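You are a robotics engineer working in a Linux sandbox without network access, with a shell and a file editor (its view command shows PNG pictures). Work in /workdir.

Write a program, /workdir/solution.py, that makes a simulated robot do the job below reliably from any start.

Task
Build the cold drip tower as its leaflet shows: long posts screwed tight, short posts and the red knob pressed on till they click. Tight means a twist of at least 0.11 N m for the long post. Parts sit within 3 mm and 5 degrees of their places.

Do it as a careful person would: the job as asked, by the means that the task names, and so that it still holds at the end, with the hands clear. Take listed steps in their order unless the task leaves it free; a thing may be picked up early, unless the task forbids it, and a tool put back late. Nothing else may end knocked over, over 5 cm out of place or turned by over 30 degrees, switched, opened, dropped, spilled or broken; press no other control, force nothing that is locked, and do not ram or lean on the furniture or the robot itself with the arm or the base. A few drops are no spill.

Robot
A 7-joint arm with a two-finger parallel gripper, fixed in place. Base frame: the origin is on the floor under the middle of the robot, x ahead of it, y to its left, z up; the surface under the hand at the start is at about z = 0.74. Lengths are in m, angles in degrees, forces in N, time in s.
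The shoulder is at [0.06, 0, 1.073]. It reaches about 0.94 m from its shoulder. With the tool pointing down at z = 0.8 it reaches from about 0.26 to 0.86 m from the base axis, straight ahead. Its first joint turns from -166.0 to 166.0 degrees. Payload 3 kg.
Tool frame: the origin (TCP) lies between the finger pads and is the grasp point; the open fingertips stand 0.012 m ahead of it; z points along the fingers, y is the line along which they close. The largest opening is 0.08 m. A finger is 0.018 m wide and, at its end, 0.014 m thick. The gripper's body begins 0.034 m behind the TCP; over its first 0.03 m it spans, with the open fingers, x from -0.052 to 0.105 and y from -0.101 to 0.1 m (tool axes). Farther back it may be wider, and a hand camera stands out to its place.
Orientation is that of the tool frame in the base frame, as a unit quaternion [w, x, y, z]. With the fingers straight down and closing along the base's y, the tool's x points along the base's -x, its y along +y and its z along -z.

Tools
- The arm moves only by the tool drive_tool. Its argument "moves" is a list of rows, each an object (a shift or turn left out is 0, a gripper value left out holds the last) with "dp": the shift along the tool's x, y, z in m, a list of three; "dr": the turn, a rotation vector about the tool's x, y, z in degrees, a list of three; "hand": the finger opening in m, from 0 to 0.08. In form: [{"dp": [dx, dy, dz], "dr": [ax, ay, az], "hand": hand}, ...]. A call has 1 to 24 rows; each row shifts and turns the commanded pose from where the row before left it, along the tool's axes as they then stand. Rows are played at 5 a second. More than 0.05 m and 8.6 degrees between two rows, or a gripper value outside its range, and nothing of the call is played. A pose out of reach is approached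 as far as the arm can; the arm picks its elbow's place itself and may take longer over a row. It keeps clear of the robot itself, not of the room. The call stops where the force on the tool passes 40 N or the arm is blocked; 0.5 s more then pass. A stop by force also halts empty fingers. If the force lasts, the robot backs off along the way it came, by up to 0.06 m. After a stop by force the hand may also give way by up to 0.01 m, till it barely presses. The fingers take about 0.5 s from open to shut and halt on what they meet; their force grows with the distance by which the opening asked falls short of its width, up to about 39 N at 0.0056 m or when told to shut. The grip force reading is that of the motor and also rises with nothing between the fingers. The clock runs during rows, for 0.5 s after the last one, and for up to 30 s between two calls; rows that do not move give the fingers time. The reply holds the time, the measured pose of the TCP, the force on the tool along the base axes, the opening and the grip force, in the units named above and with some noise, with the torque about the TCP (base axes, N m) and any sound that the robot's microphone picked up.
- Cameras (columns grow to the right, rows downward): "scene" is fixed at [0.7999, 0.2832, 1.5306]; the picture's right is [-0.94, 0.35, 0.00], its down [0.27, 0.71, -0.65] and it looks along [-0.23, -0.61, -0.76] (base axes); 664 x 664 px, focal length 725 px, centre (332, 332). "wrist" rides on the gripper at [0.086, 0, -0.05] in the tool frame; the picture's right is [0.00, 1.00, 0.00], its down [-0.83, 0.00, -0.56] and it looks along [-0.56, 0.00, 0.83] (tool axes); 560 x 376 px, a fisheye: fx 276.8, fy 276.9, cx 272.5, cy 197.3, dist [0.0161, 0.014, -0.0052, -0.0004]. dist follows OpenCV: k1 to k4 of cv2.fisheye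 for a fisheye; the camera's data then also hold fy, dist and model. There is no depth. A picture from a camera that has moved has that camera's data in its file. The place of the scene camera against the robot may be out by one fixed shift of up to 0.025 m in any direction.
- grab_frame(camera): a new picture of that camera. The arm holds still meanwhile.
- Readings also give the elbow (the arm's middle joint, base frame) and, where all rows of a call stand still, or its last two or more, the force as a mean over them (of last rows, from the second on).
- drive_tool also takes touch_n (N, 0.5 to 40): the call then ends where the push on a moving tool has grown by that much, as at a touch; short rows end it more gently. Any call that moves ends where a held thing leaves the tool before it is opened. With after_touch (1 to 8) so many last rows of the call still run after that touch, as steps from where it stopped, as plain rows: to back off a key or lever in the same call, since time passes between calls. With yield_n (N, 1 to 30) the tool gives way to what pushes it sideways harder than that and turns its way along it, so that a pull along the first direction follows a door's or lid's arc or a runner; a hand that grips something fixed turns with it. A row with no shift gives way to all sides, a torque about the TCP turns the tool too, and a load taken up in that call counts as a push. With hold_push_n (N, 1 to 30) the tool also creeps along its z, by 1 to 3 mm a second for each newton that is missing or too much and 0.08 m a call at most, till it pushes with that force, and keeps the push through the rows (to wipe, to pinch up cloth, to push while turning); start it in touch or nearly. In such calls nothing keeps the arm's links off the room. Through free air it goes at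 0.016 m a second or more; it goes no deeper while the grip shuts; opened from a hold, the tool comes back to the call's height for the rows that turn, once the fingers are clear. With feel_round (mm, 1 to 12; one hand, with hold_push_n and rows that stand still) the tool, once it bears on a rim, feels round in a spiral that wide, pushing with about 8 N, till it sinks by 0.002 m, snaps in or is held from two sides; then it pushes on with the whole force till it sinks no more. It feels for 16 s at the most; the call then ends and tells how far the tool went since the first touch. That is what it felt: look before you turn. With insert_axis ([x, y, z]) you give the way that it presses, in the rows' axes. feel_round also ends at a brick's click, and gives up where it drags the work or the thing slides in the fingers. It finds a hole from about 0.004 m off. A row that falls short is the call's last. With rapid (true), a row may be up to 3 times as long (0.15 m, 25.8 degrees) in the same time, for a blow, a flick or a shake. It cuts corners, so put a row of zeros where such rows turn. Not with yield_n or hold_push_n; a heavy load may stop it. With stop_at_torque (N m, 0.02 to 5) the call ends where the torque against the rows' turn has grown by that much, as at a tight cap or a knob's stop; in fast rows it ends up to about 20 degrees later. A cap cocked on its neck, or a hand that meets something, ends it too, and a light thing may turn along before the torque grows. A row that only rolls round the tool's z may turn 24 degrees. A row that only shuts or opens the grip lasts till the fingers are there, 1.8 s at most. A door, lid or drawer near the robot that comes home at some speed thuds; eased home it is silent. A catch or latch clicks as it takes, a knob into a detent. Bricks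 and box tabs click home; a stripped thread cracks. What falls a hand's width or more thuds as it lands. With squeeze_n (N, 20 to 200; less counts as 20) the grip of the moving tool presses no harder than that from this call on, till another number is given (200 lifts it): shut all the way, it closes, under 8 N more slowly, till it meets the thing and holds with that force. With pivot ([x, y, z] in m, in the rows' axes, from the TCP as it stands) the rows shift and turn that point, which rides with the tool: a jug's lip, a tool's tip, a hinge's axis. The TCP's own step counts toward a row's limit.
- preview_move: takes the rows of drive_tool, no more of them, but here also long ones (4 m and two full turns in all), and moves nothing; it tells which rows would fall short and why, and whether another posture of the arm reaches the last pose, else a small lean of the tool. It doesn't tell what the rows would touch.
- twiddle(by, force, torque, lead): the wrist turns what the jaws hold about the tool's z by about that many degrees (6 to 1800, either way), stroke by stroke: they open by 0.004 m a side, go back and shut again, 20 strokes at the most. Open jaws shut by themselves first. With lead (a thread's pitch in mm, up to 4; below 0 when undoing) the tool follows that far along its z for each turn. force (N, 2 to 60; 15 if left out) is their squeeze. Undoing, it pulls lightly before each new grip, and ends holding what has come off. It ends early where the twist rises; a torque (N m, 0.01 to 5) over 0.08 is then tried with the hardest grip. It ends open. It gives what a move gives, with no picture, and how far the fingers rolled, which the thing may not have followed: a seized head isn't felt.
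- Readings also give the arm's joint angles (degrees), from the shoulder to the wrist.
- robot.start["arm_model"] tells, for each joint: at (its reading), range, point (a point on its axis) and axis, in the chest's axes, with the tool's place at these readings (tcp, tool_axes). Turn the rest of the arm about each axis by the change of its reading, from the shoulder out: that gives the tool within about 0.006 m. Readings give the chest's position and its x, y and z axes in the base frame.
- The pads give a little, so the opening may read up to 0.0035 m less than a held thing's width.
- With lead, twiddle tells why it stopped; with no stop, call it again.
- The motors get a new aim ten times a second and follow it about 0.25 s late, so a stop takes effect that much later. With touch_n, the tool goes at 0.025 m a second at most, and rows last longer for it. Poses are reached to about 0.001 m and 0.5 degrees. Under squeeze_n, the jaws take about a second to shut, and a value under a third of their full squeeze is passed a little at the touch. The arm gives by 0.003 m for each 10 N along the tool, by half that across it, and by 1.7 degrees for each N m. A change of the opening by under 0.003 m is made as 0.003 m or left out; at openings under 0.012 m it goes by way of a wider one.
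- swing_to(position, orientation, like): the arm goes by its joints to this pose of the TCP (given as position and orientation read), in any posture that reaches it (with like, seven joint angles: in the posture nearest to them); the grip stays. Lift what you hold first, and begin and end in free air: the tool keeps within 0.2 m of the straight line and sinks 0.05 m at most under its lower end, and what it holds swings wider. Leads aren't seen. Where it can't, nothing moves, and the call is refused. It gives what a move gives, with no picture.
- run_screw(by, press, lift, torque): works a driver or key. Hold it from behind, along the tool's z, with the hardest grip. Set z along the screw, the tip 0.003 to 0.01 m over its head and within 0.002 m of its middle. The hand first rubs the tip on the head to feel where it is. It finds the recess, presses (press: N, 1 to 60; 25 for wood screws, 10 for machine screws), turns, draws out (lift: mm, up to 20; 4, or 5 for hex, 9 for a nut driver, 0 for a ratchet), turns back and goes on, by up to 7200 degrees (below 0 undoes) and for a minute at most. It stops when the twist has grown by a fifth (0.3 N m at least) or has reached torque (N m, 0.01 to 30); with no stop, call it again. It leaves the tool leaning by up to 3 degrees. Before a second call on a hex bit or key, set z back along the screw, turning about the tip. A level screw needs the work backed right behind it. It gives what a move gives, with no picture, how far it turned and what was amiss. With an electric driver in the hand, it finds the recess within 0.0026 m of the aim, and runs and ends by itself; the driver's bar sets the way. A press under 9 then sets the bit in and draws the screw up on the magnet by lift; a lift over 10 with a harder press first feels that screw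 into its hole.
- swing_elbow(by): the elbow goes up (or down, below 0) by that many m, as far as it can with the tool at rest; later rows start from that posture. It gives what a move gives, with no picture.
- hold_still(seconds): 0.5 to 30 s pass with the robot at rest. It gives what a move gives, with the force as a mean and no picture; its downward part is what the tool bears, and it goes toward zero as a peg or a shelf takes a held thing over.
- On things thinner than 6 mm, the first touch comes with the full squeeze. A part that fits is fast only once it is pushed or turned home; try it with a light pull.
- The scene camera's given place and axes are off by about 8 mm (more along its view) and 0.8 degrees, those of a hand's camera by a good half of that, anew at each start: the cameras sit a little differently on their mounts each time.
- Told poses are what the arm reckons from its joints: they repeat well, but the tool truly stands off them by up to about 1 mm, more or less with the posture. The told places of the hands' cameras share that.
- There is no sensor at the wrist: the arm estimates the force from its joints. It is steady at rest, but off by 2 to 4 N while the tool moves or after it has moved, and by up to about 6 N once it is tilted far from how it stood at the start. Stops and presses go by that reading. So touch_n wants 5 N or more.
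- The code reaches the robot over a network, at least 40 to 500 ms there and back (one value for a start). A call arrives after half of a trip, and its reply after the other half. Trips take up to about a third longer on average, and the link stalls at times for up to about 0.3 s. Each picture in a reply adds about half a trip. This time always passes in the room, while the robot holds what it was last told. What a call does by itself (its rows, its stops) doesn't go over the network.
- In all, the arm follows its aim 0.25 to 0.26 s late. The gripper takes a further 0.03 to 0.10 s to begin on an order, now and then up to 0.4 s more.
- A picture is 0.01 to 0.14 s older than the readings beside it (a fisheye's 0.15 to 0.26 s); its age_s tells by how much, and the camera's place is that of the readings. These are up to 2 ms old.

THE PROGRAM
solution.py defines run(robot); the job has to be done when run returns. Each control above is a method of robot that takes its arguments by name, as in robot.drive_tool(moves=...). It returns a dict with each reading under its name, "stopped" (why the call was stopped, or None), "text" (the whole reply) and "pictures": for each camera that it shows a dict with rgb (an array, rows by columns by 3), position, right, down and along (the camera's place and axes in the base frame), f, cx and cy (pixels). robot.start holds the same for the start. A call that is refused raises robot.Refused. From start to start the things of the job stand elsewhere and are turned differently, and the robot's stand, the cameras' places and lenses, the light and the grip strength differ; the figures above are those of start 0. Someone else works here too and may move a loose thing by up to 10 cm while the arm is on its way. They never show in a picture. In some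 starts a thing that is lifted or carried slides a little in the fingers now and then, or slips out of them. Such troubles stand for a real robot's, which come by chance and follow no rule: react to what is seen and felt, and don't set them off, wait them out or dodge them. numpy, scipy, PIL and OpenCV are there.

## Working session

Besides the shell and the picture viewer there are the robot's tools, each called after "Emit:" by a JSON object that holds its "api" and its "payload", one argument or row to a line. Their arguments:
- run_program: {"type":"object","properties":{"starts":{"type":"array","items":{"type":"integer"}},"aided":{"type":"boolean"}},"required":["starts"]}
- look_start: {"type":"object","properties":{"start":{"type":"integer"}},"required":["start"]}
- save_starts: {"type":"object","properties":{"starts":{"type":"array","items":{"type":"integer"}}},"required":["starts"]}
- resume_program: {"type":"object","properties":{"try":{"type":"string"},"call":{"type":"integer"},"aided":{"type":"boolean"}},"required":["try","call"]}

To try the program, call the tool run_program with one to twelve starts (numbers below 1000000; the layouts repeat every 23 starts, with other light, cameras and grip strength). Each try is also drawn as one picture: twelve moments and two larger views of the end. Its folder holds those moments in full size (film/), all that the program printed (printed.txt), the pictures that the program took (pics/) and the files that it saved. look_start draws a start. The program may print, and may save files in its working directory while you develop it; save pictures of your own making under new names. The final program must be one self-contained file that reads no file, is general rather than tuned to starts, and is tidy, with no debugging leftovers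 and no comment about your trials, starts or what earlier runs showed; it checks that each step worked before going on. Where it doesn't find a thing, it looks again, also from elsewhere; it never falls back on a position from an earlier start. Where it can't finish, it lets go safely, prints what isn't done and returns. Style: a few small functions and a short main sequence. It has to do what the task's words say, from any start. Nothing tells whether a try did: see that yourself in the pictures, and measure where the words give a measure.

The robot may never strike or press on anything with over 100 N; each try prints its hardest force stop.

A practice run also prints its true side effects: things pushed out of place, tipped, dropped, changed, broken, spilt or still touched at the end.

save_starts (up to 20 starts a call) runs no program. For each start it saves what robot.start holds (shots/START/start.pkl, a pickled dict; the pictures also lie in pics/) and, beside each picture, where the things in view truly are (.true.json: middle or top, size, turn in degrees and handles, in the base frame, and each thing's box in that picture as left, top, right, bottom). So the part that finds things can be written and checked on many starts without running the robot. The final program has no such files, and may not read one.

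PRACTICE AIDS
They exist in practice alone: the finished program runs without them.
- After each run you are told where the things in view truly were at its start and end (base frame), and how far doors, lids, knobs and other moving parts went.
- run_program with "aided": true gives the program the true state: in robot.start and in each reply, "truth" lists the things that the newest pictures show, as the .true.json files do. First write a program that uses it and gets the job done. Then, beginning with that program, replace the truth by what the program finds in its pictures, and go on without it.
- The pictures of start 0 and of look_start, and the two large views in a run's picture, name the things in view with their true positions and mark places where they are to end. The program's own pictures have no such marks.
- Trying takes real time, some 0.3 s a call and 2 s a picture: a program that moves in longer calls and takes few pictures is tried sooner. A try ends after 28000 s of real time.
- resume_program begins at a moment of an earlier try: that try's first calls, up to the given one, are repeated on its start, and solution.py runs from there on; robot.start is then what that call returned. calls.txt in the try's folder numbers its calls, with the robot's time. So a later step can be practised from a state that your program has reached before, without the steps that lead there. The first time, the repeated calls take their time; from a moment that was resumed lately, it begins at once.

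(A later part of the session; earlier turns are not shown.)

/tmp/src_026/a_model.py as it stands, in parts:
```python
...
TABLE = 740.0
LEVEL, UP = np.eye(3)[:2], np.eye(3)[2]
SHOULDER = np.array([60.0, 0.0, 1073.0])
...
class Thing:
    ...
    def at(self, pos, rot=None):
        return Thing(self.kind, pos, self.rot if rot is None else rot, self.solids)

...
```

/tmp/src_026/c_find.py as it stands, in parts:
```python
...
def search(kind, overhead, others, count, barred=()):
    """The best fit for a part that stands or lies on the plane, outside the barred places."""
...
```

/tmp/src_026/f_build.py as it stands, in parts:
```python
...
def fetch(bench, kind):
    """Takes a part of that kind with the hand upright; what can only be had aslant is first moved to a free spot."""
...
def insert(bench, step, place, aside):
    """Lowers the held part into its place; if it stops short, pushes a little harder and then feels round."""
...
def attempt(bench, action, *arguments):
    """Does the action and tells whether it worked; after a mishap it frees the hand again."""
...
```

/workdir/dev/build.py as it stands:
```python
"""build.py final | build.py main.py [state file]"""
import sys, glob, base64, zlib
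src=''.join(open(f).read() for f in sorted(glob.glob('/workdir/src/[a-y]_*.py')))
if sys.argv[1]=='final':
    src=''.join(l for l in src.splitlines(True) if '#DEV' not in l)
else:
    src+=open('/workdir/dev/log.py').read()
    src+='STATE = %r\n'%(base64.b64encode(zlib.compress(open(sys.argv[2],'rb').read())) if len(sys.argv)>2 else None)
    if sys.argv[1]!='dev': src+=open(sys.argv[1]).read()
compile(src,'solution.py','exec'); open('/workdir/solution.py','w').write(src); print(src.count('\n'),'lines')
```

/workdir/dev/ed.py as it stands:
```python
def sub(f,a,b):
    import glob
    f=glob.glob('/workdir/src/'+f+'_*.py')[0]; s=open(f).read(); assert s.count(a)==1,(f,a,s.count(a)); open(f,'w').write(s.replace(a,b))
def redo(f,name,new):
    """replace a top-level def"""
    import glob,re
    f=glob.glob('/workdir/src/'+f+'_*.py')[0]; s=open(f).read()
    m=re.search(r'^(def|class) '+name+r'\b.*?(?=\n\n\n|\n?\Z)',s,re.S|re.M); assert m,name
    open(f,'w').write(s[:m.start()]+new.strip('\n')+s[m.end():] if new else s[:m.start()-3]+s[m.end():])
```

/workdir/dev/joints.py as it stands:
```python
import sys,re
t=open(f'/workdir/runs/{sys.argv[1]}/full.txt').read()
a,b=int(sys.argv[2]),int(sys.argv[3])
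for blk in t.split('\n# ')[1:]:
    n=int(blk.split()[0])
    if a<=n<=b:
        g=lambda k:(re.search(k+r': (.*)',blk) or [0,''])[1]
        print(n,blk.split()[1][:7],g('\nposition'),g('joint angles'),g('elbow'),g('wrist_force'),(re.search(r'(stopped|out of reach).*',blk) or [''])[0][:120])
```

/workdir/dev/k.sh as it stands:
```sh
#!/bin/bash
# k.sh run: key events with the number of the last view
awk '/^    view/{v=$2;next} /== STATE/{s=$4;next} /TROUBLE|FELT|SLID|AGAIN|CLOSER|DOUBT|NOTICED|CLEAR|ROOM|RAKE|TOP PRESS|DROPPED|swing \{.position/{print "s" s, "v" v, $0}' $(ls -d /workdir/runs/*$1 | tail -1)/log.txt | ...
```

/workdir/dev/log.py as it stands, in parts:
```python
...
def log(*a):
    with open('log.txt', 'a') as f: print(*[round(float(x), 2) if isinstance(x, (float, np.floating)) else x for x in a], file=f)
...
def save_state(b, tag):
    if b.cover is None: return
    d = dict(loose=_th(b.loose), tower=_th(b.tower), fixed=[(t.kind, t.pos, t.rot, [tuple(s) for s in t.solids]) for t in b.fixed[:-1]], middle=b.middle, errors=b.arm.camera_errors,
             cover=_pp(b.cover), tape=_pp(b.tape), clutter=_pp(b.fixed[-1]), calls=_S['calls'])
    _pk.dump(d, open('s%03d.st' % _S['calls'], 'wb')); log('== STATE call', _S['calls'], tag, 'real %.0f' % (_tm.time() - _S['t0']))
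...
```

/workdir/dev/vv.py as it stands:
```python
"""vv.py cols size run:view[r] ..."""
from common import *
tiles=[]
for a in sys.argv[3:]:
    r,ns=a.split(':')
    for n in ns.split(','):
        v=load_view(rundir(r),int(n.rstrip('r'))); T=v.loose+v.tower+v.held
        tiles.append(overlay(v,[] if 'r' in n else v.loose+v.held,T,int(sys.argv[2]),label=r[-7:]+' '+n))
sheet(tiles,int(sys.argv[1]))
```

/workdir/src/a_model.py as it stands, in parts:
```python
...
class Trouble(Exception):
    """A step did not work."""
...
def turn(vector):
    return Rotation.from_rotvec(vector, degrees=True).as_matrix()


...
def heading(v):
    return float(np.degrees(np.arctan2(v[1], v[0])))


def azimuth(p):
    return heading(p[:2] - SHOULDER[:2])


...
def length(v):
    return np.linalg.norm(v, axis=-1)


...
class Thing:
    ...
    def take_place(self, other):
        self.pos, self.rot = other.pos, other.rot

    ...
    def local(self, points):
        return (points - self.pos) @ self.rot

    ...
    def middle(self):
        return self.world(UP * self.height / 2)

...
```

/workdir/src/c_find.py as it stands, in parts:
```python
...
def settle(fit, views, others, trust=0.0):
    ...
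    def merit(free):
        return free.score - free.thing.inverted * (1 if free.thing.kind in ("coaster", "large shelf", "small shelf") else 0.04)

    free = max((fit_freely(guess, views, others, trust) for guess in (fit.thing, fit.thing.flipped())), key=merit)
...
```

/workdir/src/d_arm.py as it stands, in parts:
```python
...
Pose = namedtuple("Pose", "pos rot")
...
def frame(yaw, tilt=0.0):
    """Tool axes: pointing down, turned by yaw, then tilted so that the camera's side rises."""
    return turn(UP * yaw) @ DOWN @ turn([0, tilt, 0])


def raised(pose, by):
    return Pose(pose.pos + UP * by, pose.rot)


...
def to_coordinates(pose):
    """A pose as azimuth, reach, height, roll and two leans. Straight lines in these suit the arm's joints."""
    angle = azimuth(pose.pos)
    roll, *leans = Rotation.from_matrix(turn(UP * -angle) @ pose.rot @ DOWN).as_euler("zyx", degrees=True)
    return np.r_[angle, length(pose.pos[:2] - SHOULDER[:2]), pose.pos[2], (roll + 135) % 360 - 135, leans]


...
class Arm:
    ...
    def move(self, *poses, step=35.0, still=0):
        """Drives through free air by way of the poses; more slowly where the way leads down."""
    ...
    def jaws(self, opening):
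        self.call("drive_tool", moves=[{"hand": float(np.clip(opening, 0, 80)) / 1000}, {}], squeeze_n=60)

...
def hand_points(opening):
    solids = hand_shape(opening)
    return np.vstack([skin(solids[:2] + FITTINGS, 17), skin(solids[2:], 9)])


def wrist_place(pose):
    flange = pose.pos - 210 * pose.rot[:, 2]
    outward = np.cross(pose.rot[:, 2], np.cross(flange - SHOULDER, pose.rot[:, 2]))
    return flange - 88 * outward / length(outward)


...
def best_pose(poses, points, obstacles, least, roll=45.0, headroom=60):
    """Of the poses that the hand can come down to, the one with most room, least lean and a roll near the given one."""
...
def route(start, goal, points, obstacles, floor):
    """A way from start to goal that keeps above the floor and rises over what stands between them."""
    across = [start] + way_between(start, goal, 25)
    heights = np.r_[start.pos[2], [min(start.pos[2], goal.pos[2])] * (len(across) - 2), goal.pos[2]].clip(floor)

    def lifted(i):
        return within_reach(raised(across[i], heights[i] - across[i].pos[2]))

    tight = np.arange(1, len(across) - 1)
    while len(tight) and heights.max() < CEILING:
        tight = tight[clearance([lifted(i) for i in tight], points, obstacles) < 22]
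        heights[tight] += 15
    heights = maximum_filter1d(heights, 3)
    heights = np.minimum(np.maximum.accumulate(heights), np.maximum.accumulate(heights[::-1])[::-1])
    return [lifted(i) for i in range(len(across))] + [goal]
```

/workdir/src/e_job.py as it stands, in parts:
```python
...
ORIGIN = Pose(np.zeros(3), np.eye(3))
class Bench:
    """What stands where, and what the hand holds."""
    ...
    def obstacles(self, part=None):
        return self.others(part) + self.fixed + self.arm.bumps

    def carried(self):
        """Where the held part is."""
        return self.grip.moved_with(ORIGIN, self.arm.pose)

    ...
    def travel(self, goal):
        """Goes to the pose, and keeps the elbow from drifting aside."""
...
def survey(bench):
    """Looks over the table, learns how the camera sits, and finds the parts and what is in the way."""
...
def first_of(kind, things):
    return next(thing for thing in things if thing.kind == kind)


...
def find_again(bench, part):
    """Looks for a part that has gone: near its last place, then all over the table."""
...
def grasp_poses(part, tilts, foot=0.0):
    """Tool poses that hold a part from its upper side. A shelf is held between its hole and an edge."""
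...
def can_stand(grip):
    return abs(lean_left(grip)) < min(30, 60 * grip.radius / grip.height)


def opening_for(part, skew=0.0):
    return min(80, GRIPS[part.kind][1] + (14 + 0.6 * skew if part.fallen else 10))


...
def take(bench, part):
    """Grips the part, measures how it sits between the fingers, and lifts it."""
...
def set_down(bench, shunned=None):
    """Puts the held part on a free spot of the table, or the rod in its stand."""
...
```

```bash
cd /workdir/dev && export OMP_NUM_THREADS=1 OPENBLAS_NUM_THREADS=1 ONLY="107 coaster|long post (107|79)|short post 168|start1[19] small|rod 141|108 carafe"; for f in 1.0 0.4; do sed -i -E "s/kept\[rows, columns\] = [0-9.]+/kept[rows, columns] = $f/" ../src/b_see.py; echo == $f; (python epall.py 0 2 ../runs/02[2-6]* > /tmp/e0.txt 2>&1 &  python epall.py 1 2 ../runs/02[2-6]* > /tmp/e1.txt 2>&1; wait); sort /tmp/e0.txt /tmp/e1.txt; done; python vv.py 3 420 026_start11:95,026_start11:96,026_start11:97,026_start19:115,026_start19:116,026_start19:117
```

```text
== 1.0
022_start107 coaster 15 old 0.11 new 0.53 0.29 
022_start107 long post 107 old 0.52 new 0.62 0.59 DIFF [816.   0. 750.] 90 -> [825.  -9. 752.] 90
022_start108 carafe 34 old 0.14 new 0.33 0.20 
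022_start108 long post 79 old 0.53 new 0.49 0.41 DIFF [806. 146. 751.] 90 -> [807. 134. 752.] 89
024_start108 short post 168 old 0.12 new 0.53 0.44 DIFF [607.  50. 761.] 28 -> [603.  79. 771.] 91
026_start11 small shelf 95 old 0.32 new 0.54 0.32 
026_start15 rod 141 old 0.74 new 0.00 0.00 DIFF [731.  -0. 782.] 0 -> None None
026_start19 small shelf 115 old 0.65 new 0.51 0.65 
== 0.4
022_start107 coaster 15 old 0.11 new 0.50 0.28 
022_start107 long post 107 old 0.52 new 0.58 0.55 DIFF [816.   0. 750.] 90 -> [825.  -9. 751.] 90
022_start108 carafe 34 old 0.14 new 0.27 0.44 DIFF [506. 151. 776.] 115 -> [513. 153. 766.] 93
022_start108 long post 79 old 0.53 new 0.49 0.41 DIFF [806. 146. 751.] 90 -> [807. 134. 752.] 89
024_start108 short post 168 old 0.12 new 0.47 0.40 DIFF [607.  50. 761.] 28 -> [603.  79. 771.] 91
026_start11 small shelf 95 old 0.32 new 0.21 0.17 DIFF [639. 143. 789.] 101 -> [647. 136. 795.] 82
026_start15 rod 141 old 0.74 new 0.66 0.66 DIFF [731.  -0. 782.] 0 -> [ 898. -221.  743.] 90
026_start19 small shelf 115 old 0.65 new 0.21 0.21 DIFF [577. 119. 756.] 18 -> [870.  96. 745.] 0Traceback (most recent call last):
  File "/workdir/dev/vv.py", line 5, in <module>
    r,ns=a.split(':')
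    ^^^^
ValueError: too many values to unpack (expected 2)
```

View /tmp/a.jpg

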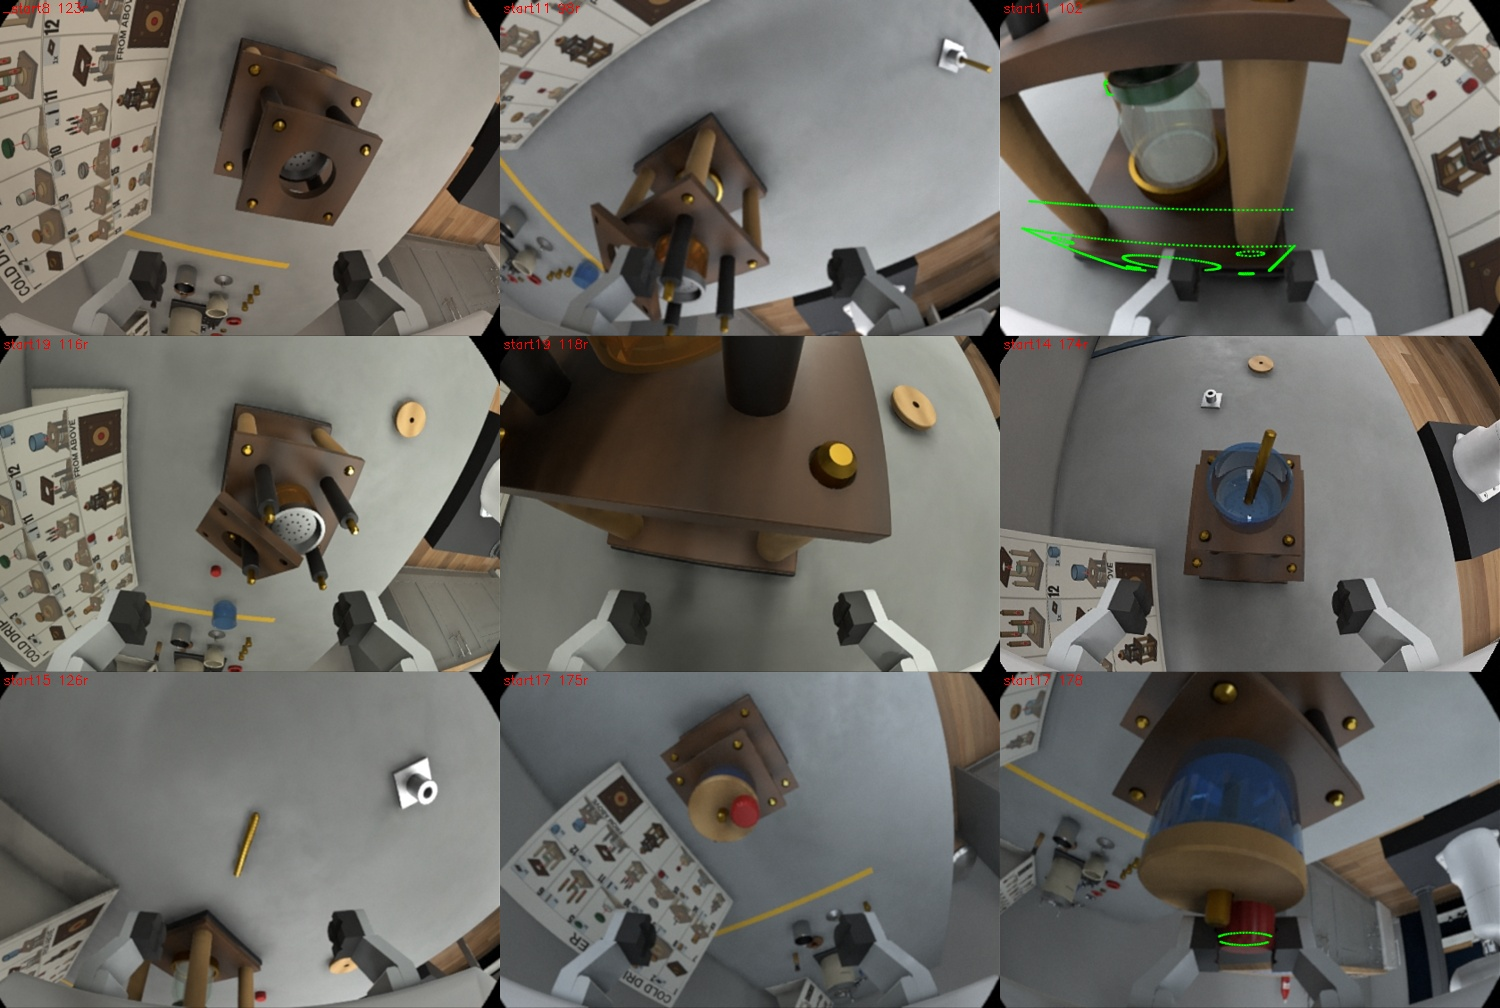

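```bash
cd /workdir && sed -i -E "s/kept\[rows, columns\] = [0-9.]+/kept[rows, columns] = 0.3/" src/b_see.py && python - <<'E'
import sys; sys.path.insert(0,'dev')
from ed import *
redo('e','lean_left','''
def lean_left(grip, drop=0):
    """How far a part in that grip still leans when the hand has turned as far as the table lets it."""
    tilt, height = heading([-grip.rot[2, 2], grip.rot[0, 2]]), grip.local(ORIGIN.pos)[2] + drop
    return np.clip(tilt, -20 - 0.42 * height, min(76, 48 + 0.6 * height)) - tilt
''')
redo('e','resting_places','''
def resting_places(bench, shunned):
    """Places to leave the held part: standing, leaning so that it drops on its foot, or else on its side."""
    part, grip = bench.held, bench.grip
    drops = (0, 18, 36, 54) if part.inverted else (0,)
    turned = turn(lean_left(grip, drops[-1]) * grip.rot[1])
    shape = part.at(np.zeros(3), turned if can_stand(grip) or part.inverted else part.rot)
    return [shape.at(spot - np.r_[shape.middle[:2], shape.bottom - drop])
            for spot in free_spots(bench, part, shunned) for drop in drops]
''')
E
cat > dev/m24.py <<'E'
def run(robot):
    bench = Bench(robot); arm = bench.arm
    survey(bench)
    rng = np.random.default_rng(int(abs(bench.tower[0].pos[0]) // 5))
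    def drop(bench, kind):
        global choose_grasp
        keep = choose_grasp
        part = first_of(kind, bench.loose)
        if kind != 'rod':
            if length(part.pos[:2] - SHOULDER[:2]) > 640: fetch(bench, kind); set_down(bench)
            choose_grasp = lambda part, obstacles, least=3: best_pose(grasp_poses(part, (-28,)), hand_points(opening_for(part)), obstacles, least) or best_pose(grasp_poses(part, (-22,)), hand_points(opening_for(part)), obstacles, least) or keep(part, obstacles, least)
        try: take(bench, part)
        finally: choose_grasp = keep
        pts = np.vstack([hand_points(80), bench.grip.points]); pose = None
        for spot in free_spots(bench, part, None):
            rots = [frame(azimuth(spot) + r, 0 if kind == 'rod' else 88) for r in range(-105, 196, 15)]
            pose = pose or best_pose([Pose(spot + UP * (z - (pts @ rot[2]).min()), rot) for rot in rots for z in (20,)], pts, bench.obstacles(), 10)
        if not pose: raise Trouble('no test pose')
        bench.travel(pose)
        arm.jaws(80); arm.move(raised(arm.pose, 60)); log('DROPPED', kind)
        part.take_place(bench.carried()); bench.held = None
        find_again(bench, part)
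        save_state(bench, kind)
        for _ in range(3):
            if part.lean > 3:
                log('RIGHT', kind, 'lean', part.lean)
                take(bench, part); set_down(bench)
        log('RESULT', kind, part.lean)
    for kind in rng.permutation(['rod', 'knob', 'lid', 'spreader', 'collar']):
        try:
            attempt(bench, drop, str(kind))
        except Trouble as t:
            log('FATAL', t); bench.held = bench.lost = None; arm.jaws(80)
E
sed -i 's/DROPPED|/DROPPED|RIGHT|RESULT|FATAL|/' dev/k.sh; python dev/build.py dev/m24.py
```

```text
1851 lines
```

Emit:
{"api": "run_program", "payload": {
  "starts": [14,17,19],
  "aided": true
}}

```text
start 14: the program ran to its end; ended at 410 s after 213 calls; force stops 0; side effects: none; picture: runs/027_start14/film.png
truly, at the start (base frame, m): drip tower base middle [0.651, 0.097, 0.758], turned -10.0 degrees; cork coaster middle [0.451, 0.073, 0.744], turned -67.0 degrees; glass carafe middle [0.402, 0.196, 0.77], turned -4.0 degrees; carafe collar middle [0.699, 0.513, 0.748], turned 151.0 degrees; large shelf middle [0.656, -0.078, 0.75], turned -88.0 degrees; amber grounds glass middle [0.561, 0.232, 0.768], turned -10.0 degrees; filter disc middle [0.464, 0.315, 0.761], turned -76.0 degrees; spreader dish middle [0.541, 0.342, 0.747], turned 43.0 degrees; small shelf middle [0.596, 0.456, 0.745], turned 96.0 degrees; blue water glass middle [0.694, 0.329, 0.768], turned 145.0 degrees; valve rod middle [0.687, -0.195, 0.781], turned -102.0 degrees; water glass lid middle [0.568, -0.292, 0.747], turned -8.0 degrees; long post middle [0.874, 0.064, 0.799], turned 66.0 degrees; long post middle [0.802, -0.007, 0.799], turned 108.0 degrees; long post middle [0.755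, -0.071, 0.799], turned 94.0 degrees; long post middle [0.81, -0.092, 0.799], turned 114.0 degrees
truly, at the end (base frame, m): 
A mishap: the arm did not get through (out of reach).
A mishap: the knob did not come between the fingers.

start 17: the program ran to its end; ended at 630 s after 278 calls; force stops 1, the hardest at 92 N; side effects: none; picture: runs/027_start17/film.png
truly, at the start (base frame, m): drip tower base middle [0.678, 0.163, 0.758], turned -90.0 degrees; cork coaster middle [0.507, 0.245, 0.744], turned -77.0 degrees; glass carafe middle [0.453, 0.412, 0.77], turned 121.0 degrees; carafe collar middle [0.696, 0.547, 0.748], turned -129.0 degrees; large shelf middle [0.67, -0.023, 0.75], turned -4.0 degrees; amber grounds glass middle [0.529, 0.144, 0.768], turned 148.0 degrees; filter disc middle [0.818, 0.426, 0.761], turned 105.0 degrees; spreader dish middle [0.566, 0.519, 0.747], turned 143.0 degrees; small shelf middle [0.809, 0.316, 0.745], turned -87.0 degrees; blue water glass middle [0.702, 0.315, 0.768], turned -86.0 degrees; valve rod middle [0.684, -0.17, 0.781], turned -101.0 degrees; water glass lid middle [0.468, -0.057, 0.747], turned -119.0 degrees; long post middle [0.801, 0.029, 0.799], turned 86.0 degrees; long post middle [0.886, -0.016, 0.799], turned 61.0 degrees; long post middle [0.859, -0.101, 0.799], turned 103.0 degrees; long post middle [0.738, -0.183, 0.799], turned 99.0 degrees
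truly, at the end (base frame, m): drip tower base middle [0.678, 0.163, 0.758], turned -90.0 degrees; cork coaster middle [0.507, 0.245, 0.744], turned -77.0 degrees; glass carafe middle [0.453, 0.412, 0.77], turned 121.0 degrees; carafe collar middle [0.465, 0.574, 0.748], turned 6.0 degrees; large shelf middle [0.67, -0.023, 0.75], turned -4.0 degrees; amber grounds glass middle [0.529, 0.144, 0.768], turned 148.0 degrees; filter disc middle [0.818, 0.426, 0.761], turned 105.0 degrees; spreader dish middle [0.547, 0.485, 0.747], turned 143.0 degrees; small shelf middle [0.809, 0.316, 0.745], turned -87.0 degrees; blue water glass middle [0.702, 0.315, 0.768], turned -86.0 degrees; valve rod middle [0.65, -0.252, 0.775], turned 146.0 degrees; water glass lid middle [0.472, -0.127, 0.747], turned -104.0 degrees; long post middle [0.801, 0.029, 0.799], turned 86.0 degrees; long post middle [0.886, -0.016, 0.799], turned 61.0 degrees; long post middle [0.859, -0.101, 0.799], turned 103.0 degrees; long post middle [0.738, -0.183, 0.799], turned 99.0 degrees
A mishap: a part has slipped from the fingers.
A mishap: the arm did not get through (stopped in row 24: the force on the tool passed its limit at 92 N (the readings are from after the stop); the commanded pose is now the measured one).
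A mishap: the arm did not get through (out of reach).
A mishap: the arm did not get through (out of reach).

start 19: the program ran to its end; ended at 672 s after 325 calls; force stops 1, the hardest at 49 N; side effects: none; picture: runs/027_start19/film.png
truly, at the start (base frame, m): drip tower base middle [0.606, 0.094, 0.758], turned 1.0 degrees; cork coaster middle [0.743, 0.046, 0.744], turned 167.0 degrees; glass carafe middle [0.454, 0.256, 0.77], turned 13.0 degrees; carafe collar middle [0.575, 0.234, 0.748], turned -62.0 degrees; large shelf middle [0.663, -0.092, 0.75], turned -106.0 degrees; amber grounds glass middle [0.55, 0.311, 0.768], turned 6.0 degrees; filter disc middle [0.722, 0.157, 0.761], turned 87.0 degrees; spreader dish middle [0.747, 0.429, 0.747], turned -33.0 degrees; small shelf middle [0.764, 0.296, 0.745], turned -100.0 degrees; blue water glass middle [0.619, 0.474, 0.768], turned -140.0 degrees; valve rod middle [0.702, -0.215, 0.781], turned -59.0 degrees; water glass lid middle [0.411, -0.027, 0.747], turned -33.0 degrees; long post middle [0.828, -0.022, 0.799], turned 80.0 degrees; long post middle [0.875, -0.03, 0.799], turned 90.0 degrees; long post middle [0.863, -0.118, 0.799], turned 95.0 degrees; long post middle [0.876, -0.2, 0.799], turned 92.0 degrees
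truly, at the end (base frame, m): drip tower base middle [0.606, 0.094, 0.758], turned 1.0 degrees; cork coaster middle [0.743, 0.046, 0.744], turned 167.0 degrees; glass carafe middle [0.454, 0.256, 0.77], turned 13.0 degrees; carafe collar middle [0.449, 0.388, 0.747], turned 130.0 degrees; large shelf middle [0.663, -0.092, 0.75], turned -106.0 degrees; amber grounds glass middle [0.55, 0.311, 0.768], turned 6.0 degrees; filter disc middle [0.722, 0.157, 0.761], turned 87.0 degrees; spreader dish middle [0.407, 0.492, 0.747], turned 23.0 degrees; small shelf middle [0.764, 0.296, 0.745], turned -100.0 degrees; blue water glass middle [0.619, 0.474, 0.768], turned -140.0 degrees; valve rod middle [0.707, -0.211, 0.782], turned -118.0 degrees; water glass lid middle [0.423, -0.233, 0.747], turned 177.0 degrees; long post middle [0.828, -0.022, 0.799], turned 80.0 degrees; long post middle [0.875, -0.03, 0.799], turned 90.0 degrees; long post middle [0.863, -0.118, 0.799], turned 95.0 degrees; short post middle [0.465, 0.052, 0.779], turned 68.0 degrees
A mishap: the arm did not get through (out of reach).
A mishap: the arm did not get through (stopped in row 17: the force on the tool passed its limit at 49 N (the readings are from after the stop); the commanded pose is now the measured one).
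```

```bash
cd /workdir; for r in 14 17 19; do echo == $r; dev/k.sh 027_start$r 150 | grep -v swing; done; grep -B7 "passed its limit" runs/027_start1[79]/log.txt | cut -d/ -f3- | cut -c1-200
```

```text
== 14
s v14 TROUBLE the arm did not get through (out of reach)
s v19 TOWER AGAIN 0.62 [-0. -0. -0]
s v22 DROPPED rod
s v25 AGAIN rod [(0, 0.81, ([ 772, -221, 775]), 1)]
s90 v25 RESULT rod 0.5
s90 v28 DROPPED spreader
s90 v31 AGAIN spreader [(0, 0.62, ([359, 359, 747]), 179)]
s90 v34 CLOSER 0.48 [358.8 359. 742.5] 0
s129 v34 RESULT spreader 0.39
s129 v40 NOTICED spreader 0.22 [76.2 15.6 5. ]
s129 v41 TROUBLE the knob did not come between the fingers
s129 v52 NOTICED spreader 0.13 [-61.2 37.4 5. ]
s129 v54 DROPPED collar
s129 v57 AGAIN collar [(0, 0.8, ([468, 578, 742]), 1)]
s213 v57 RESULT collar 0.72
== 17
s v14 DROPPED knob
s v17 AGAIN knob [(0, 0.71, ([ 574, -202, 746]), 178)]
s v20 CLOSER 0.73 [ 574. -202.2 747.4] 179
s77 v20 RIGHT knob lean 178.56
s77 v23 TROUBLE a part has slipped from the fingers
s77 v26 AGAIN knob [(0, 0.62, ([ 385, -198, 748]), 178)]
s77 v29 CLOSER 0.67 [ 385.4 -197.9 747.8] 178
s77 v32 TROUBLE the arm did not get through (stopped in row 24: the force on the tool passed its limit at 92 N (the readings are from after the stop);
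s77 v37 TOWER AGAIN 0.56 [ 0.1 0.1 -0. ]
s77 v50 TROUBLE the arm did not get through (out of reach)
s77 v55 TOWER AGAIN 0.55 [ 0.1 -0. -0. ]
s77 v58 DROPPED rod
s77 v61 AGAIN rod [(0, 0.72, ([ 649, -252, 775]), 0)]
s224 v61 RESULT rod 0.23
s224 v69 TROUBLE the arm did not get through (out of reach)
s224 v74 TOWER AGAIN 0.56 [ 0. -0. -0]
== 19
s v14 DROPPED collar
s v17 AGAIN collar [(0, 0.71, ([448, 389, 742]), 3)]
s v20 CLOSER 0.67 [448.2 388.1 741.8] 3
s65 v20 RESULT collar 2.95
s65 v33 DROPPED spreader
s65 v36 AGAIN spreader [(0, 0.53, ([405, 492, 748]), 0)]
s125 v36 RESULT spreader 0.0
s125 v44 DROPPED knob
s125 v47 AGAIN knob [(0, 0.78, ([311, 401, 747]), 179)]
s125 v50 CLOSER 0.73 [311.4 401.1 747.3] 179
s173 v50 RIGHT knob lean 178.71
s173 v58 AGAIN knob [(0, 0.63, ([327, 255, 748]), 0)]
s173 v58 RESULT knob 0.0
s173 v61 DROPPED rod
s173 v64 AGAIN rod [(0, 0.64, ([ 669, -351, 743]), 90)]
s173 v67 CLOSER 0.64 [ 669.3 -351.1 743.4] 90
s235 v67 RIGHT rod lean 90.0
s235 v72 RIGHT rod lean 90.0
s235 v76 SLID 0.4 0.57 0.38 [ 0.2 -0. 3.6]
s235 v77 RESULT rod 0.0
s235 v80 TROUBLE the arm did not get through (out of reach)
s235 v80 TROUBLE the arm did not get through (stopped in row 17: the force on the tool passed its limit at 49 N (the readings are from after the stop)
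s235 v85 TOWER AGAIN 0.56 [ 0.2 0. -0. ]
log.txt-    #112 t280 drive {'moves': 7, 'touch_n': 7} [467.1 -57.5 760. ] F [0.8, 1.1, -0.5] w 80.0  
log.txt-    view 31
log.txt-  at [-0.3 -0.3  0.5] 0.34 [-1.4  0.1  0.8]
log.txt-    #114 t282 drive {'moves': 2} [467.  -57.5 760. ] F [0.6, 1.0, -0.4] w 56.6  
log.txt-    view 32
log.txt-  shut 0.34 [-1.4  0.3  0.6]
log.txt-  spot room 63.32
log.txt:    #117 t289 drive {'moves': 24} [ 471.4 -102.7  823.8] F [5.3, 0.4, -1.3] w 56.6  stopped in row 24: the force on the tool passed its limit at 92 N (the readings are from after the stop); th
log.txt:  TROUBLE the arm did not get through (stopped in row 24: the force on the tool passed its limit at 92 N (the readings are from after the stop); the commanded pose is now the measured one)
--
log.txt-    #289 t591 drive {'moves': 2} [410.1 -26.3 759. ] F [-0.4, 1.3, 0.1] w 56.9  
log.txt-    view 80
log.txt-  shut 0.42 [-2.2 -0.4  1. ]
log.txt-  spot room 64.67
log.txt-  TROUBLE the arm did not get through (out of reach)
log.txt-  spot room 64.67
log.txt-bring [-32.7 431.9 758.9 144.9  23.4  15.6] 48.77
log.txt:    #295 t606 drive {'moves': 24} [ 417.5 -228.3  793.5] F [-1.1, 0.5, 5.2] w 56.9  stopped in row 17: the force on the tool passed its limit at 49 N (the readings are from after the stop); th
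log.txt:  TROUBLE the arm did not get through (stopped in row 17: the force on the tool passed its limit at 49 N (the readings are from after the stop); the commanded pose is now the measured one)
```

```bash
cd /workdir/dev; python joints.py 027_start17 114 119; echo; python joints.py 027_start19 289 297; echo; grep -B8 "out of reach" ../runs/027_start14/log.txt | cut -c1-160; grep -A8 "RESULT spreader" ../runs/027_start14/log.txt | head -0; python vv.py 4 370 027_start14:29,32,33,34 027_start14:40,41,55 027_start19:18 027_start17:18,22,23 027_start19:55
```

```text
114 drive_t [0.467, -0.0575, 0.76] [-9.5, 22.2, -1.2, 144.6, 77.1, 28.4, -151.6] [0.253, -0.034, 1.3339] [0.6, 1.0, -0.4] 
116 drive_t [0.4667, -0.0573, 0.8053] [-8.4, 13.5, -2.9, 148.5, 68.7, 30.1, -142.5] [0.2122, -0.0271, 1.361] [1.7, 0.6, -0.5] 
117 drive_t [0.4714, -0.1027, 0.8238] [-27.9, 19.8, -4.7, 156.2, 125.3, 72.9, -69.3] [0.2199, -0.0921, 1.3421] [5.3, 0.4, -1.3] stopped in row 24: the force on the tool passed its limit at 92 N (the readings are from after the stop); the commanded 
118 drive_t [0.4716, -0.1025, 0.8936] [-26.9, 3.9, -4.5, 161.2, 122.8, 65.7, -60.5] [0.1488, -0.0529, 1.383] [3.0, -0.9, -2.3] 
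119 drive_t [0.4715, -0.1234, 0.8156] [-16.9, 14.9, -7.1, 144.4, 66.6, 40.0, -138.5] [0.211, -0.0561, 1.3569] [2.3, 0.0, -0.4] 

289 drive_t [0.4101, -0.0263, 0.759] [-109.7, -36.9, 129.5, 157.8, 15.8, 11.0, 101.5] [0.1981, 0.1971, 1.2941] [-0.4, 1.3, 0.1] 
291 drive_t [0.4105, -0.0266, 0.8048] [-94.4, -33.8, 113.9, 160.3, 17.4, 18.3, 97.5] [0.151, 0.197, 1.3172] [0.5, 0.0, -2.1] 
292 drive_t [0.4221, -0.2229, 0.8225] [-163.7, -98.8, 104.3, 75.0, 38.6, 144.8, -50.5] [0.3788, 0.0099, 1.0041] [1.1, -0.8, 1.7] out of reach, approached as far as the arm can: row 24 (row 24: joint 1, 2 at its end (1 is at the shoulder); short by 0
293 drive_t [0.4213, -0.2233, 0.8226] [-163.6, -98.8, 104.4, 75.3, 38.4, 144.6, -50.6] [0.3789, 0.011, 1.0051] [1.2, -0.2, 1.4] out of reach, approached as far as the arm can: row 1 (row 1: joint 1, 2 at its end (1 is at the shoulder); short by 0.0
294 drive_t [0.4211, -0.2237, 0.8919] [-163.4, -84.6, 110.0, 81.2, 25.7, 142.0, -48.7] [0.3859, 0.016, 1.074] [2.0, -0.3, -0.5] 
295 drive_t [0.4175, -0.2283, 0.7935] [-160.4, -78.2, 115.3, 95.7, 42.7, 116.5, -83.2] [0.383, 0.036, 1.103] [-1.1, 0.5, 5.2] stopped in row 17: the force on the tool passed its limit at 49 N (the readings are from after the stop); the commanded 
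296 drive_t [0.4174, -0.2287, 0.8629] [-158.0, -72.6, 110.6, 98.1, 37.1, 120.5, -85.0] [0.3769, 0.045, 1.14] [0.8, -1.0, -1.5] 
297 drive_t [0.4229, -0.2329, 0.7837] [-155.2, -50.0, 119.0, 127.0, 58.2, 73.6, -193.4] [0.3331, 0.047, 1.245] [0.2, 1.3, -0.2] 

  seen 0.66 [-0.6  0.3  0. ]
    #44 t110 drive {'moves': 7, 'touch_n': 7} [ 567.2 -292.2  759.5] F [-0.1, 1.0, 1.2] w 80.1  
    view 13
  at [ 0.3 -0.   0. ] 0.29 [-2.1  0.3  1.1]
    #46 t111 drive {'moves': 2} [ 567.  -291.9  759.6] F [-1.3, 1.7, -1.6] w 56.2  
    view 14
  shut 0.34 [-2.2  0.7  1.1]
  spot room 91.95
  TROUBLE the arm did not get through (out of reach)
```

View /tmp/a.jpg

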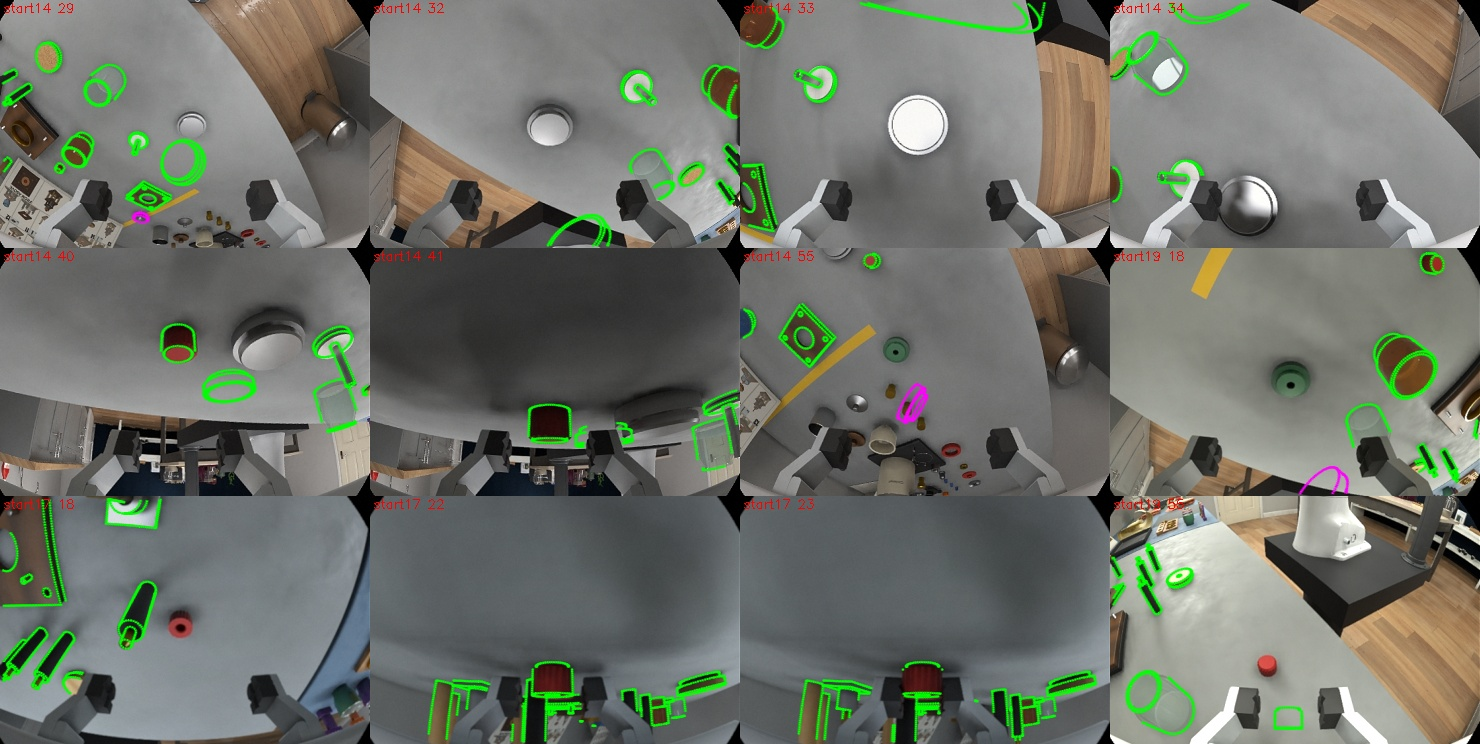

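```bash
cd /workdir/dev; grep -B4 "knob did not come" ../runs/027_start14/log.txt | cut -c1-220; cat > t17.py <<'E'
from common import *
import re
for r,n in (('027_start17',117),('027_start19',295)):
    for blk in open(f'/workdir/runs/{r}/full.txt').read().split('\n# ')[1:]:
        if int(blk.split()[0])!=n: continue
        g=lambda k:eval((re.search(k+r': (.*)',blk) or [0,'None'])[1])
        p,o=g('\nposition'),g('\norientation')
        pose=Pose(np.array(p)*1000,Rotation.from_quat(o[1:]+o[:1]).as_matrix())
        print(r,to_coordinates(pose),'lowest hand point',(hand_points(56)@pose.rot[2]).min()+pose.pos[2],'wrist',wrist_place(pose)[2])
E
python t17.py
```

```text
  NOTICED spreader 0.22 [76.2 15.6  5. ]
    #154 t315 drive {'moves': 8, 'touch_n': 7} [413.1 436.1 763.8] F [-1.1, 0.6, -0.4] w 42.9  stopped in row 6: the force on the tool changed by as much as was asked; the commanded pose now lies on the row's line, as fa
    view 41
  at [0.4 0.9 7. ] 0.56 [-1.5  0.2  0.8]
  TROUBLE the knob did not come between the fingers
027_start17 [-14.02 424.03 823.8  -37.85 -51.79  63.37] lowest hand point 734.976794684816 wrist 924.8328332984478
027_start19 [-32.56 424.18 793.5   42.52  63.35   3.1 ] lowest hand point 731.802357231204 wrist 966.2150351539561
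```

```bash
cd /workdir && python - <<'E'
import sys; sys.path.insert(0,'dev')
from ed import *
sub('d','''    heights = np.r_[start.pos[2], [min(start.pos[2], goal.pos[2])] * (len(across) - 2), goal.pos[2]].clip(floor)
''','''    lowest = [TABLE + 22 - min((points @ p.rot[2]).min(), (wrist_place(p) - p.pos)[2] - 95) for p in across[1:-1]]
    heights = np.r_[start.pos[2], np.maximum(lowest, min(start.pos[2], goal.pos[2])), goal.pos[2]].clip(floor)
''')
sub('d','''"""A way from start to goal that keeps above the floor and rises over what stands between them."""''','''"""A way from start to goal that keeps above the floor, off the table, and over what stands between them."""''')
sub('c','''        return free.score - free.thing.inverted * (1 if free.thing.kind in ("coaster", "large shelf", "small shelf") else 0.04)
''','''        turned_over = 1 if free.thing.kind in ("coaster", "large shelf", "small shelf") else 0.04
        return free.score - free.thing.inverted * turned_over - 0.1 * np.clip(TABLE - 2 - free.thing.bottom, 0, 3)
''')
E
cd dev; export OMP_NUM_THREADS=1 OPENBLAS_NUM_THREADS=1; (python epall.py 0 2 ../runs/02[2-7]* > /tmp/e0.txt 2>&1 &  python epall.py 1 2 ../runs/02[2-7]* > /tmp/e1.txt 2>&1; wait); sort /tmp/e0.txt /tmp/e1.txt | grep "DIFF\|^027\|rror"
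```

```text
022_start102 carafe 38 old 0.01 new 0.31 0.31 DIFF [625. 322. 746.] 97 -> [606. 210. 805.] 12
022_start102 carafe 68 old 0.02 new 0.31 0.31 DIFF [611. 317. 767.] 90 -> [606. 210. 805.] 12
022_start102 carafe 98 old 0.01 new 0.30 0.30 DIFF [613. 317. 767.] 90 -> [605. 209. 805.] 13
022_start102 coaster 15 old 0.23 new 0.63 0.60 DIFF [682. 194. 769.] 102 -> [677. 193. 766.] 0
022_start106 carafe 31 old 0.15 new 0.38 0.45 DIFF [637. 108. 806.] 134 -> [632. 109. 806.] 0
022_start106 carafe 61 old 0.14 new 0.37 0.51 DIFF [631. 110. 799.] 166 -> [632. 109. 806.] 0
022_start107 long post 107 old 0.52 new 0.57 0.54 DIFF [816.   0. 750.] 90 -> [825.  -9. 751.] 90
022_start108 carafe 34 old 0.14 new 0.27 0.41 DIFF [506. 151. 776.] 115 -> [514. 153. 768.] 89
022_start108 long post 79 old 0.53 new 0.49 0.41 DIFF [806. 146. 751.] 90 -> [807. 134. 752.] 89
024_start108 amber glass 64 old 0.06 new 0.42 0.42 DIFF [603. 170. 767.] 90 -> [632. 127. 896.] 25
024_start108 amber glass 94 old 0.16 new 0.42 0.42 DIFF [587.  98. 767.] 104 -> [631. 127. 896.] 26
024_start108 short post 168 old 0.12 new 0.46 0.40 DIFF [607.  50. 761.] 28 -> [603.  79. 771.] 91
026_start11 small shelf 95 old 0.32 new 0.16 0.11 DIFF [639. 143. 789.] 101 -> [646. 139. 793.] 94
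026_start15 rod 141 old 0.74 new 0.66 0.66 DIFF [731.  -0. 782.] 0 -> [ 898. -221.  743.] 90
026_start19 small shelf 115 old 0.65 new 0.21 0.21 DIFF [577. 119. 756.] 18 -> [870.  96. 745.] 0
027_start14 collar 55 old 0.8 new 0.66 0.66 DIFF [468. 578. 742.] 1 -> [468. 578. 748.] 178
027_start14 rod 23 old 0.81 new 0.81 0.81 
027_start14 spreader 29 old 0.48 new 0.62 0.41 DIFF [359. 359. 742.] 0 -> [358. 359. 747.] 179
027_start17 knob 15 old 0.73 new 0.71 0.73 
027_start17 knob 24 old 0.67 new 0.62 0.67 
027_start17 rod 59 old 0.72 new 0.72 0.72 
027_start19 collar 15 old 0.67 new 0.66 0.59 DIFF [448. 388. 742.] 3 -> [448. 388. 748.] 178
027_start19 knob 45 old 0.73 new 0.78 0.73 
027_start19 knob 56 old 0.63 new 0.63 0.63 
027_start19 rod 62 old 0.64 new 0.64 0.64 
027_start19 spreader 34 old 0.53 new 0.53 0.53 
```

```bash
cd /workdir && sed -i "s/if length(part.pos\[:2\] - SHOULDER\[:2\]) > 640: fetch/if length(part.pos[:2] - SHOULDER[:2]) > 700: fetch/; s/for r in range(-105, 196, 15)\]/for r in (-105, -90, -75, 75, 90, 105)]/; s/\['rod', 'knob', 'lid', 'spreader', 'collar'\]/['knob', 'lid', 'spreader', 'collar', 'short post']/" dev/m24.py && python dev/build.py dev/m24.py
```

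```text
1853 lines
```

Emit:
{"api": "run_program", "payload": {
  "starts": [14,19],
  "aided": true
}}

```text
start 14: the program ran to its end; ended at 565 s after 287 calls; force stops 0; side effects: none; picture: runs/028_start14/film.png
truly, at the start (base frame, m): drip tower base middle [0.651, 0.097, 0.758], turned -10.0 degrees; cork coaster middle [0.451, 0.073, 0.744], turned -67.0 degrees; glass carafe middle [0.402, 0.196, 0.77], turned -4.0 degrees; carafe collar middle [0.699, 0.513, 0.748], turned 151.0 degrees; large shelf middle [0.656, -0.078, 0.75], turned -88.0 degrees; amber grounds glass middle [0.561, 0.232, 0.768], turned -10.0 degrees; filter disc middle [0.464, 0.315, 0.761], turned -76.0 degrees; spreader dish middle [0.541, 0.342, 0.747], turned 43.0 degrees; small shelf middle [0.596, 0.456, 0.745], turned 96.0 degrees; blue water glass middle [0.694, 0.329, 0.768], turned 145.0 degrees; valve rod middle [0.687, -0.195, 0.781], turned -102.0 degrees; water glass lid middle [0.568, -0.292, 0.747], turned -8.0 degrees; long post middle [0.874, 0.064, 0.799], turned 66.0 degrees; long post middle [0.802, -0.007, 0.799], turned 108.0 degrees; long post middle [0.755, -0.071, 0.799], turned 94.0 degrees; long post middle [0.81, -0.092, 0.799], turned 114.0 degrees
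truly, at the end (base frame, m): drip tower base middle [0.651, 0.097, 0.758], turned -10.0 degrees; cork coaster middle [0.451, 0.073, 0.744], turned -67.0 degrees; glass carafe middle [0.402, 0.196, 0.77], turned -4.0 degrees; carafe collar middle [0.366, 0.347, 0.748], turned -88.0 degrees; large shelf middle [0.656, -0.078, 0.75], turned -88.0 degrees; amber grounds glass middle [0.561, 0.232, 0.768], turned -10.0 degrees; filter disc middle [0.464, 0.315, 0.761], turned -76.0 degrees; spreader dish middle [0.392, 0.46, 0.747], turned -51.0 degrees; small shelf middle [0.596, 0.456, 0.745], turned 96.0 degrees; blue water glass middle [0.694, 0.329, 0.768], turned 145.0 degrees; valve rod middle [0.687, -0.195, 0.781], turned -102.0 degrees; water glass lid middle [0.568, -0.286, 0.747], turned -9.0 degrees; long post middle [0.874, 0.064, 0.799], turned 66.0 degrees; long post middle [0.802, -0.007, 0.799], turned 108.0 degrees; long post middle [0.755, -0.071, 0.799], turned 94.0 degrees; long post middle [0.81, -0.092, 0.799], turned 114.0 degrees
A mishap: no test pose.
A mishap: no test pose.

start 19: the program ran to its end; ended at 448 s after 203 calls; force stops 0; side effects: none; picture: runs/028_start19/film.png
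truly, at the start (base frame, m): drip tower base middle [0.606, 0.094, 0.758], turned 1.0 degrees; cork coaster middle [0.743, 0.046, 0.744], turned 167.0 degrees; glass carafe middle [0.454, 0.256, 0.77], turned 13.0 degrees; carafe collar middle [0.575, 0.234, 0.748], turned -62.0 degrees; large shelf middle [0.663, -0.092, 0.75], turned -106.0 degrees; amber grounds glass middle [0.55, 0.311, 0.768], turned 6.0 degrees; filter disc middle [0.722, 0.157, 0.761], turned 87.0 degrees; spreader dish middle [0.747, 0.429, 0.747], turned -33.0 degrees; small shelf middle [0.764, 0.296, 0.745], turned -100.0 degrees; blue water glass middle [0.619, 0.474, 0.768], turned -140.0 degrees; valve rod middle [0.702, -0.215, 0.781], turned -59.0 degrees; water glass lid middle [0.411, -0.027, 0.747], turned -33.0 degrees; long post middle [0.828, -0.022, 0.799], turned 80.0 degrees; long post middle [0.875, -0.03, 0.799], turned 90.0 degrees; long post middle [0.863, -0.118, 0.799], turned 95.0 degrees; long post middle [0.876, -0.2, 0.799], turned 92.0 degrees
truly, at the end (base frame, m): drip tower base middle [0.606, 0.094, 0.758], turned 1.0 degrees; cork coaster middle [0.743, 0.046, 0.744], turned 167.0 degrees; glass carafe middle [0.454, 0.256, 0.77], turned 13.0 degrees; carafe collar middle [0.445, 0.37, 0.748], turned 89.0 degrees; large shelf middle [0.663, -0.092, 0.75], turned -106.0 degrees; amber grounds glass middle [0.55, 0.311, 0.768], turned 6.0 degrees; filter disc middle [0.722, 0.157, 0.761], turned 87.0 degrees; spreader dish middle [0.647, 0.358, 0.747], turned -3.0 degrees; small shelf middle [0.764, 0.296, 0.745], turned -100.0 degrees; blue water glass middle [0.619, 0.474, 0.768], turned -140.0 degrees; valve rod middle [0.702, -0.215, 0.781],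 turned -59.0 degrees; water glass lid middle [0.424, -0.233, 0.747], turned -18.0 degrees; long post middle [0.828, -0.022, 0.799], turned 80.0 degrees; long post middle [0.875, -0.03, 0.799], turned 90.0 degrees; long post middle [0.863, -0.118, 0.799], turned 95.0 degrees; short post middle [0.465, 0.052, 0.779], turned 68.0 degrees
A mishap: no test pose.
A mishap: no test pose.
A mishap: no test pose.
A mishap: no test pose.
A mishap: no test pose.
```

```bash
cd /workdir; for r in 14 19; do echo == $r; dev/k.sh 028_start$r 130 | grep -v "swing\|TOWER AG"; done
```

```text
== 14
s v14 DROPPED spreader
s v17 AGAIN spreader [(0, 0.68, ([386, 451, 747]), 179)]
s v20 CLOSER 0.66 [386.2 451. 747.2] 179
s72 v20 RIGHT spreader lean 179.02
s72 v24 SLID 0.33 0.51 0.51 [0.2 0.7 3.4]
s72 v28 AGAIN spreader [(0, 0.67, ([392, 460, 747]), 0)]
s72 v28 RESULT spreader 0.0
s72 v31 DROPPED knob
s72 v34 AGAIN knob [(0, 0.64, ([353, 702, 750]), 90)]
s72 v37 CLOSER 0.66 [353.5 702. 750.9] 90
s129 v37 RIGHT knob lean 90.23
s129 v42 RESULT knob 0.0
s129 v55 TROUBLE no test pose
s129 v63 TROUBLE no test pose
s129 v64 SLID 0.14 0.51 0.51 [ 0.3 -0.2 -2.8]
s129 v71 DROPPED short post
s129 v74 AGAIN short post [(0, 0.78, ([ 557, -143, 748]), 90)]
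s129 v77 CLOSER 0.75 [ 557. -143. 748.3] 90
s266 v77 RIGHT short post lean 89.63
s266 v82 RESULT short post 0.0
== 19
s v14 TROUBLE no test pose
s v22 TROUBLE no test pose
s v30 TROUBLE no test pose
s v38 TROUBLE no test pose
s v56 TROUBLE no test pose
```

```bash
cd /workdir && python dev/build.py dev && cp -r src /tmp/src_029
```

```text
1820 lines
```

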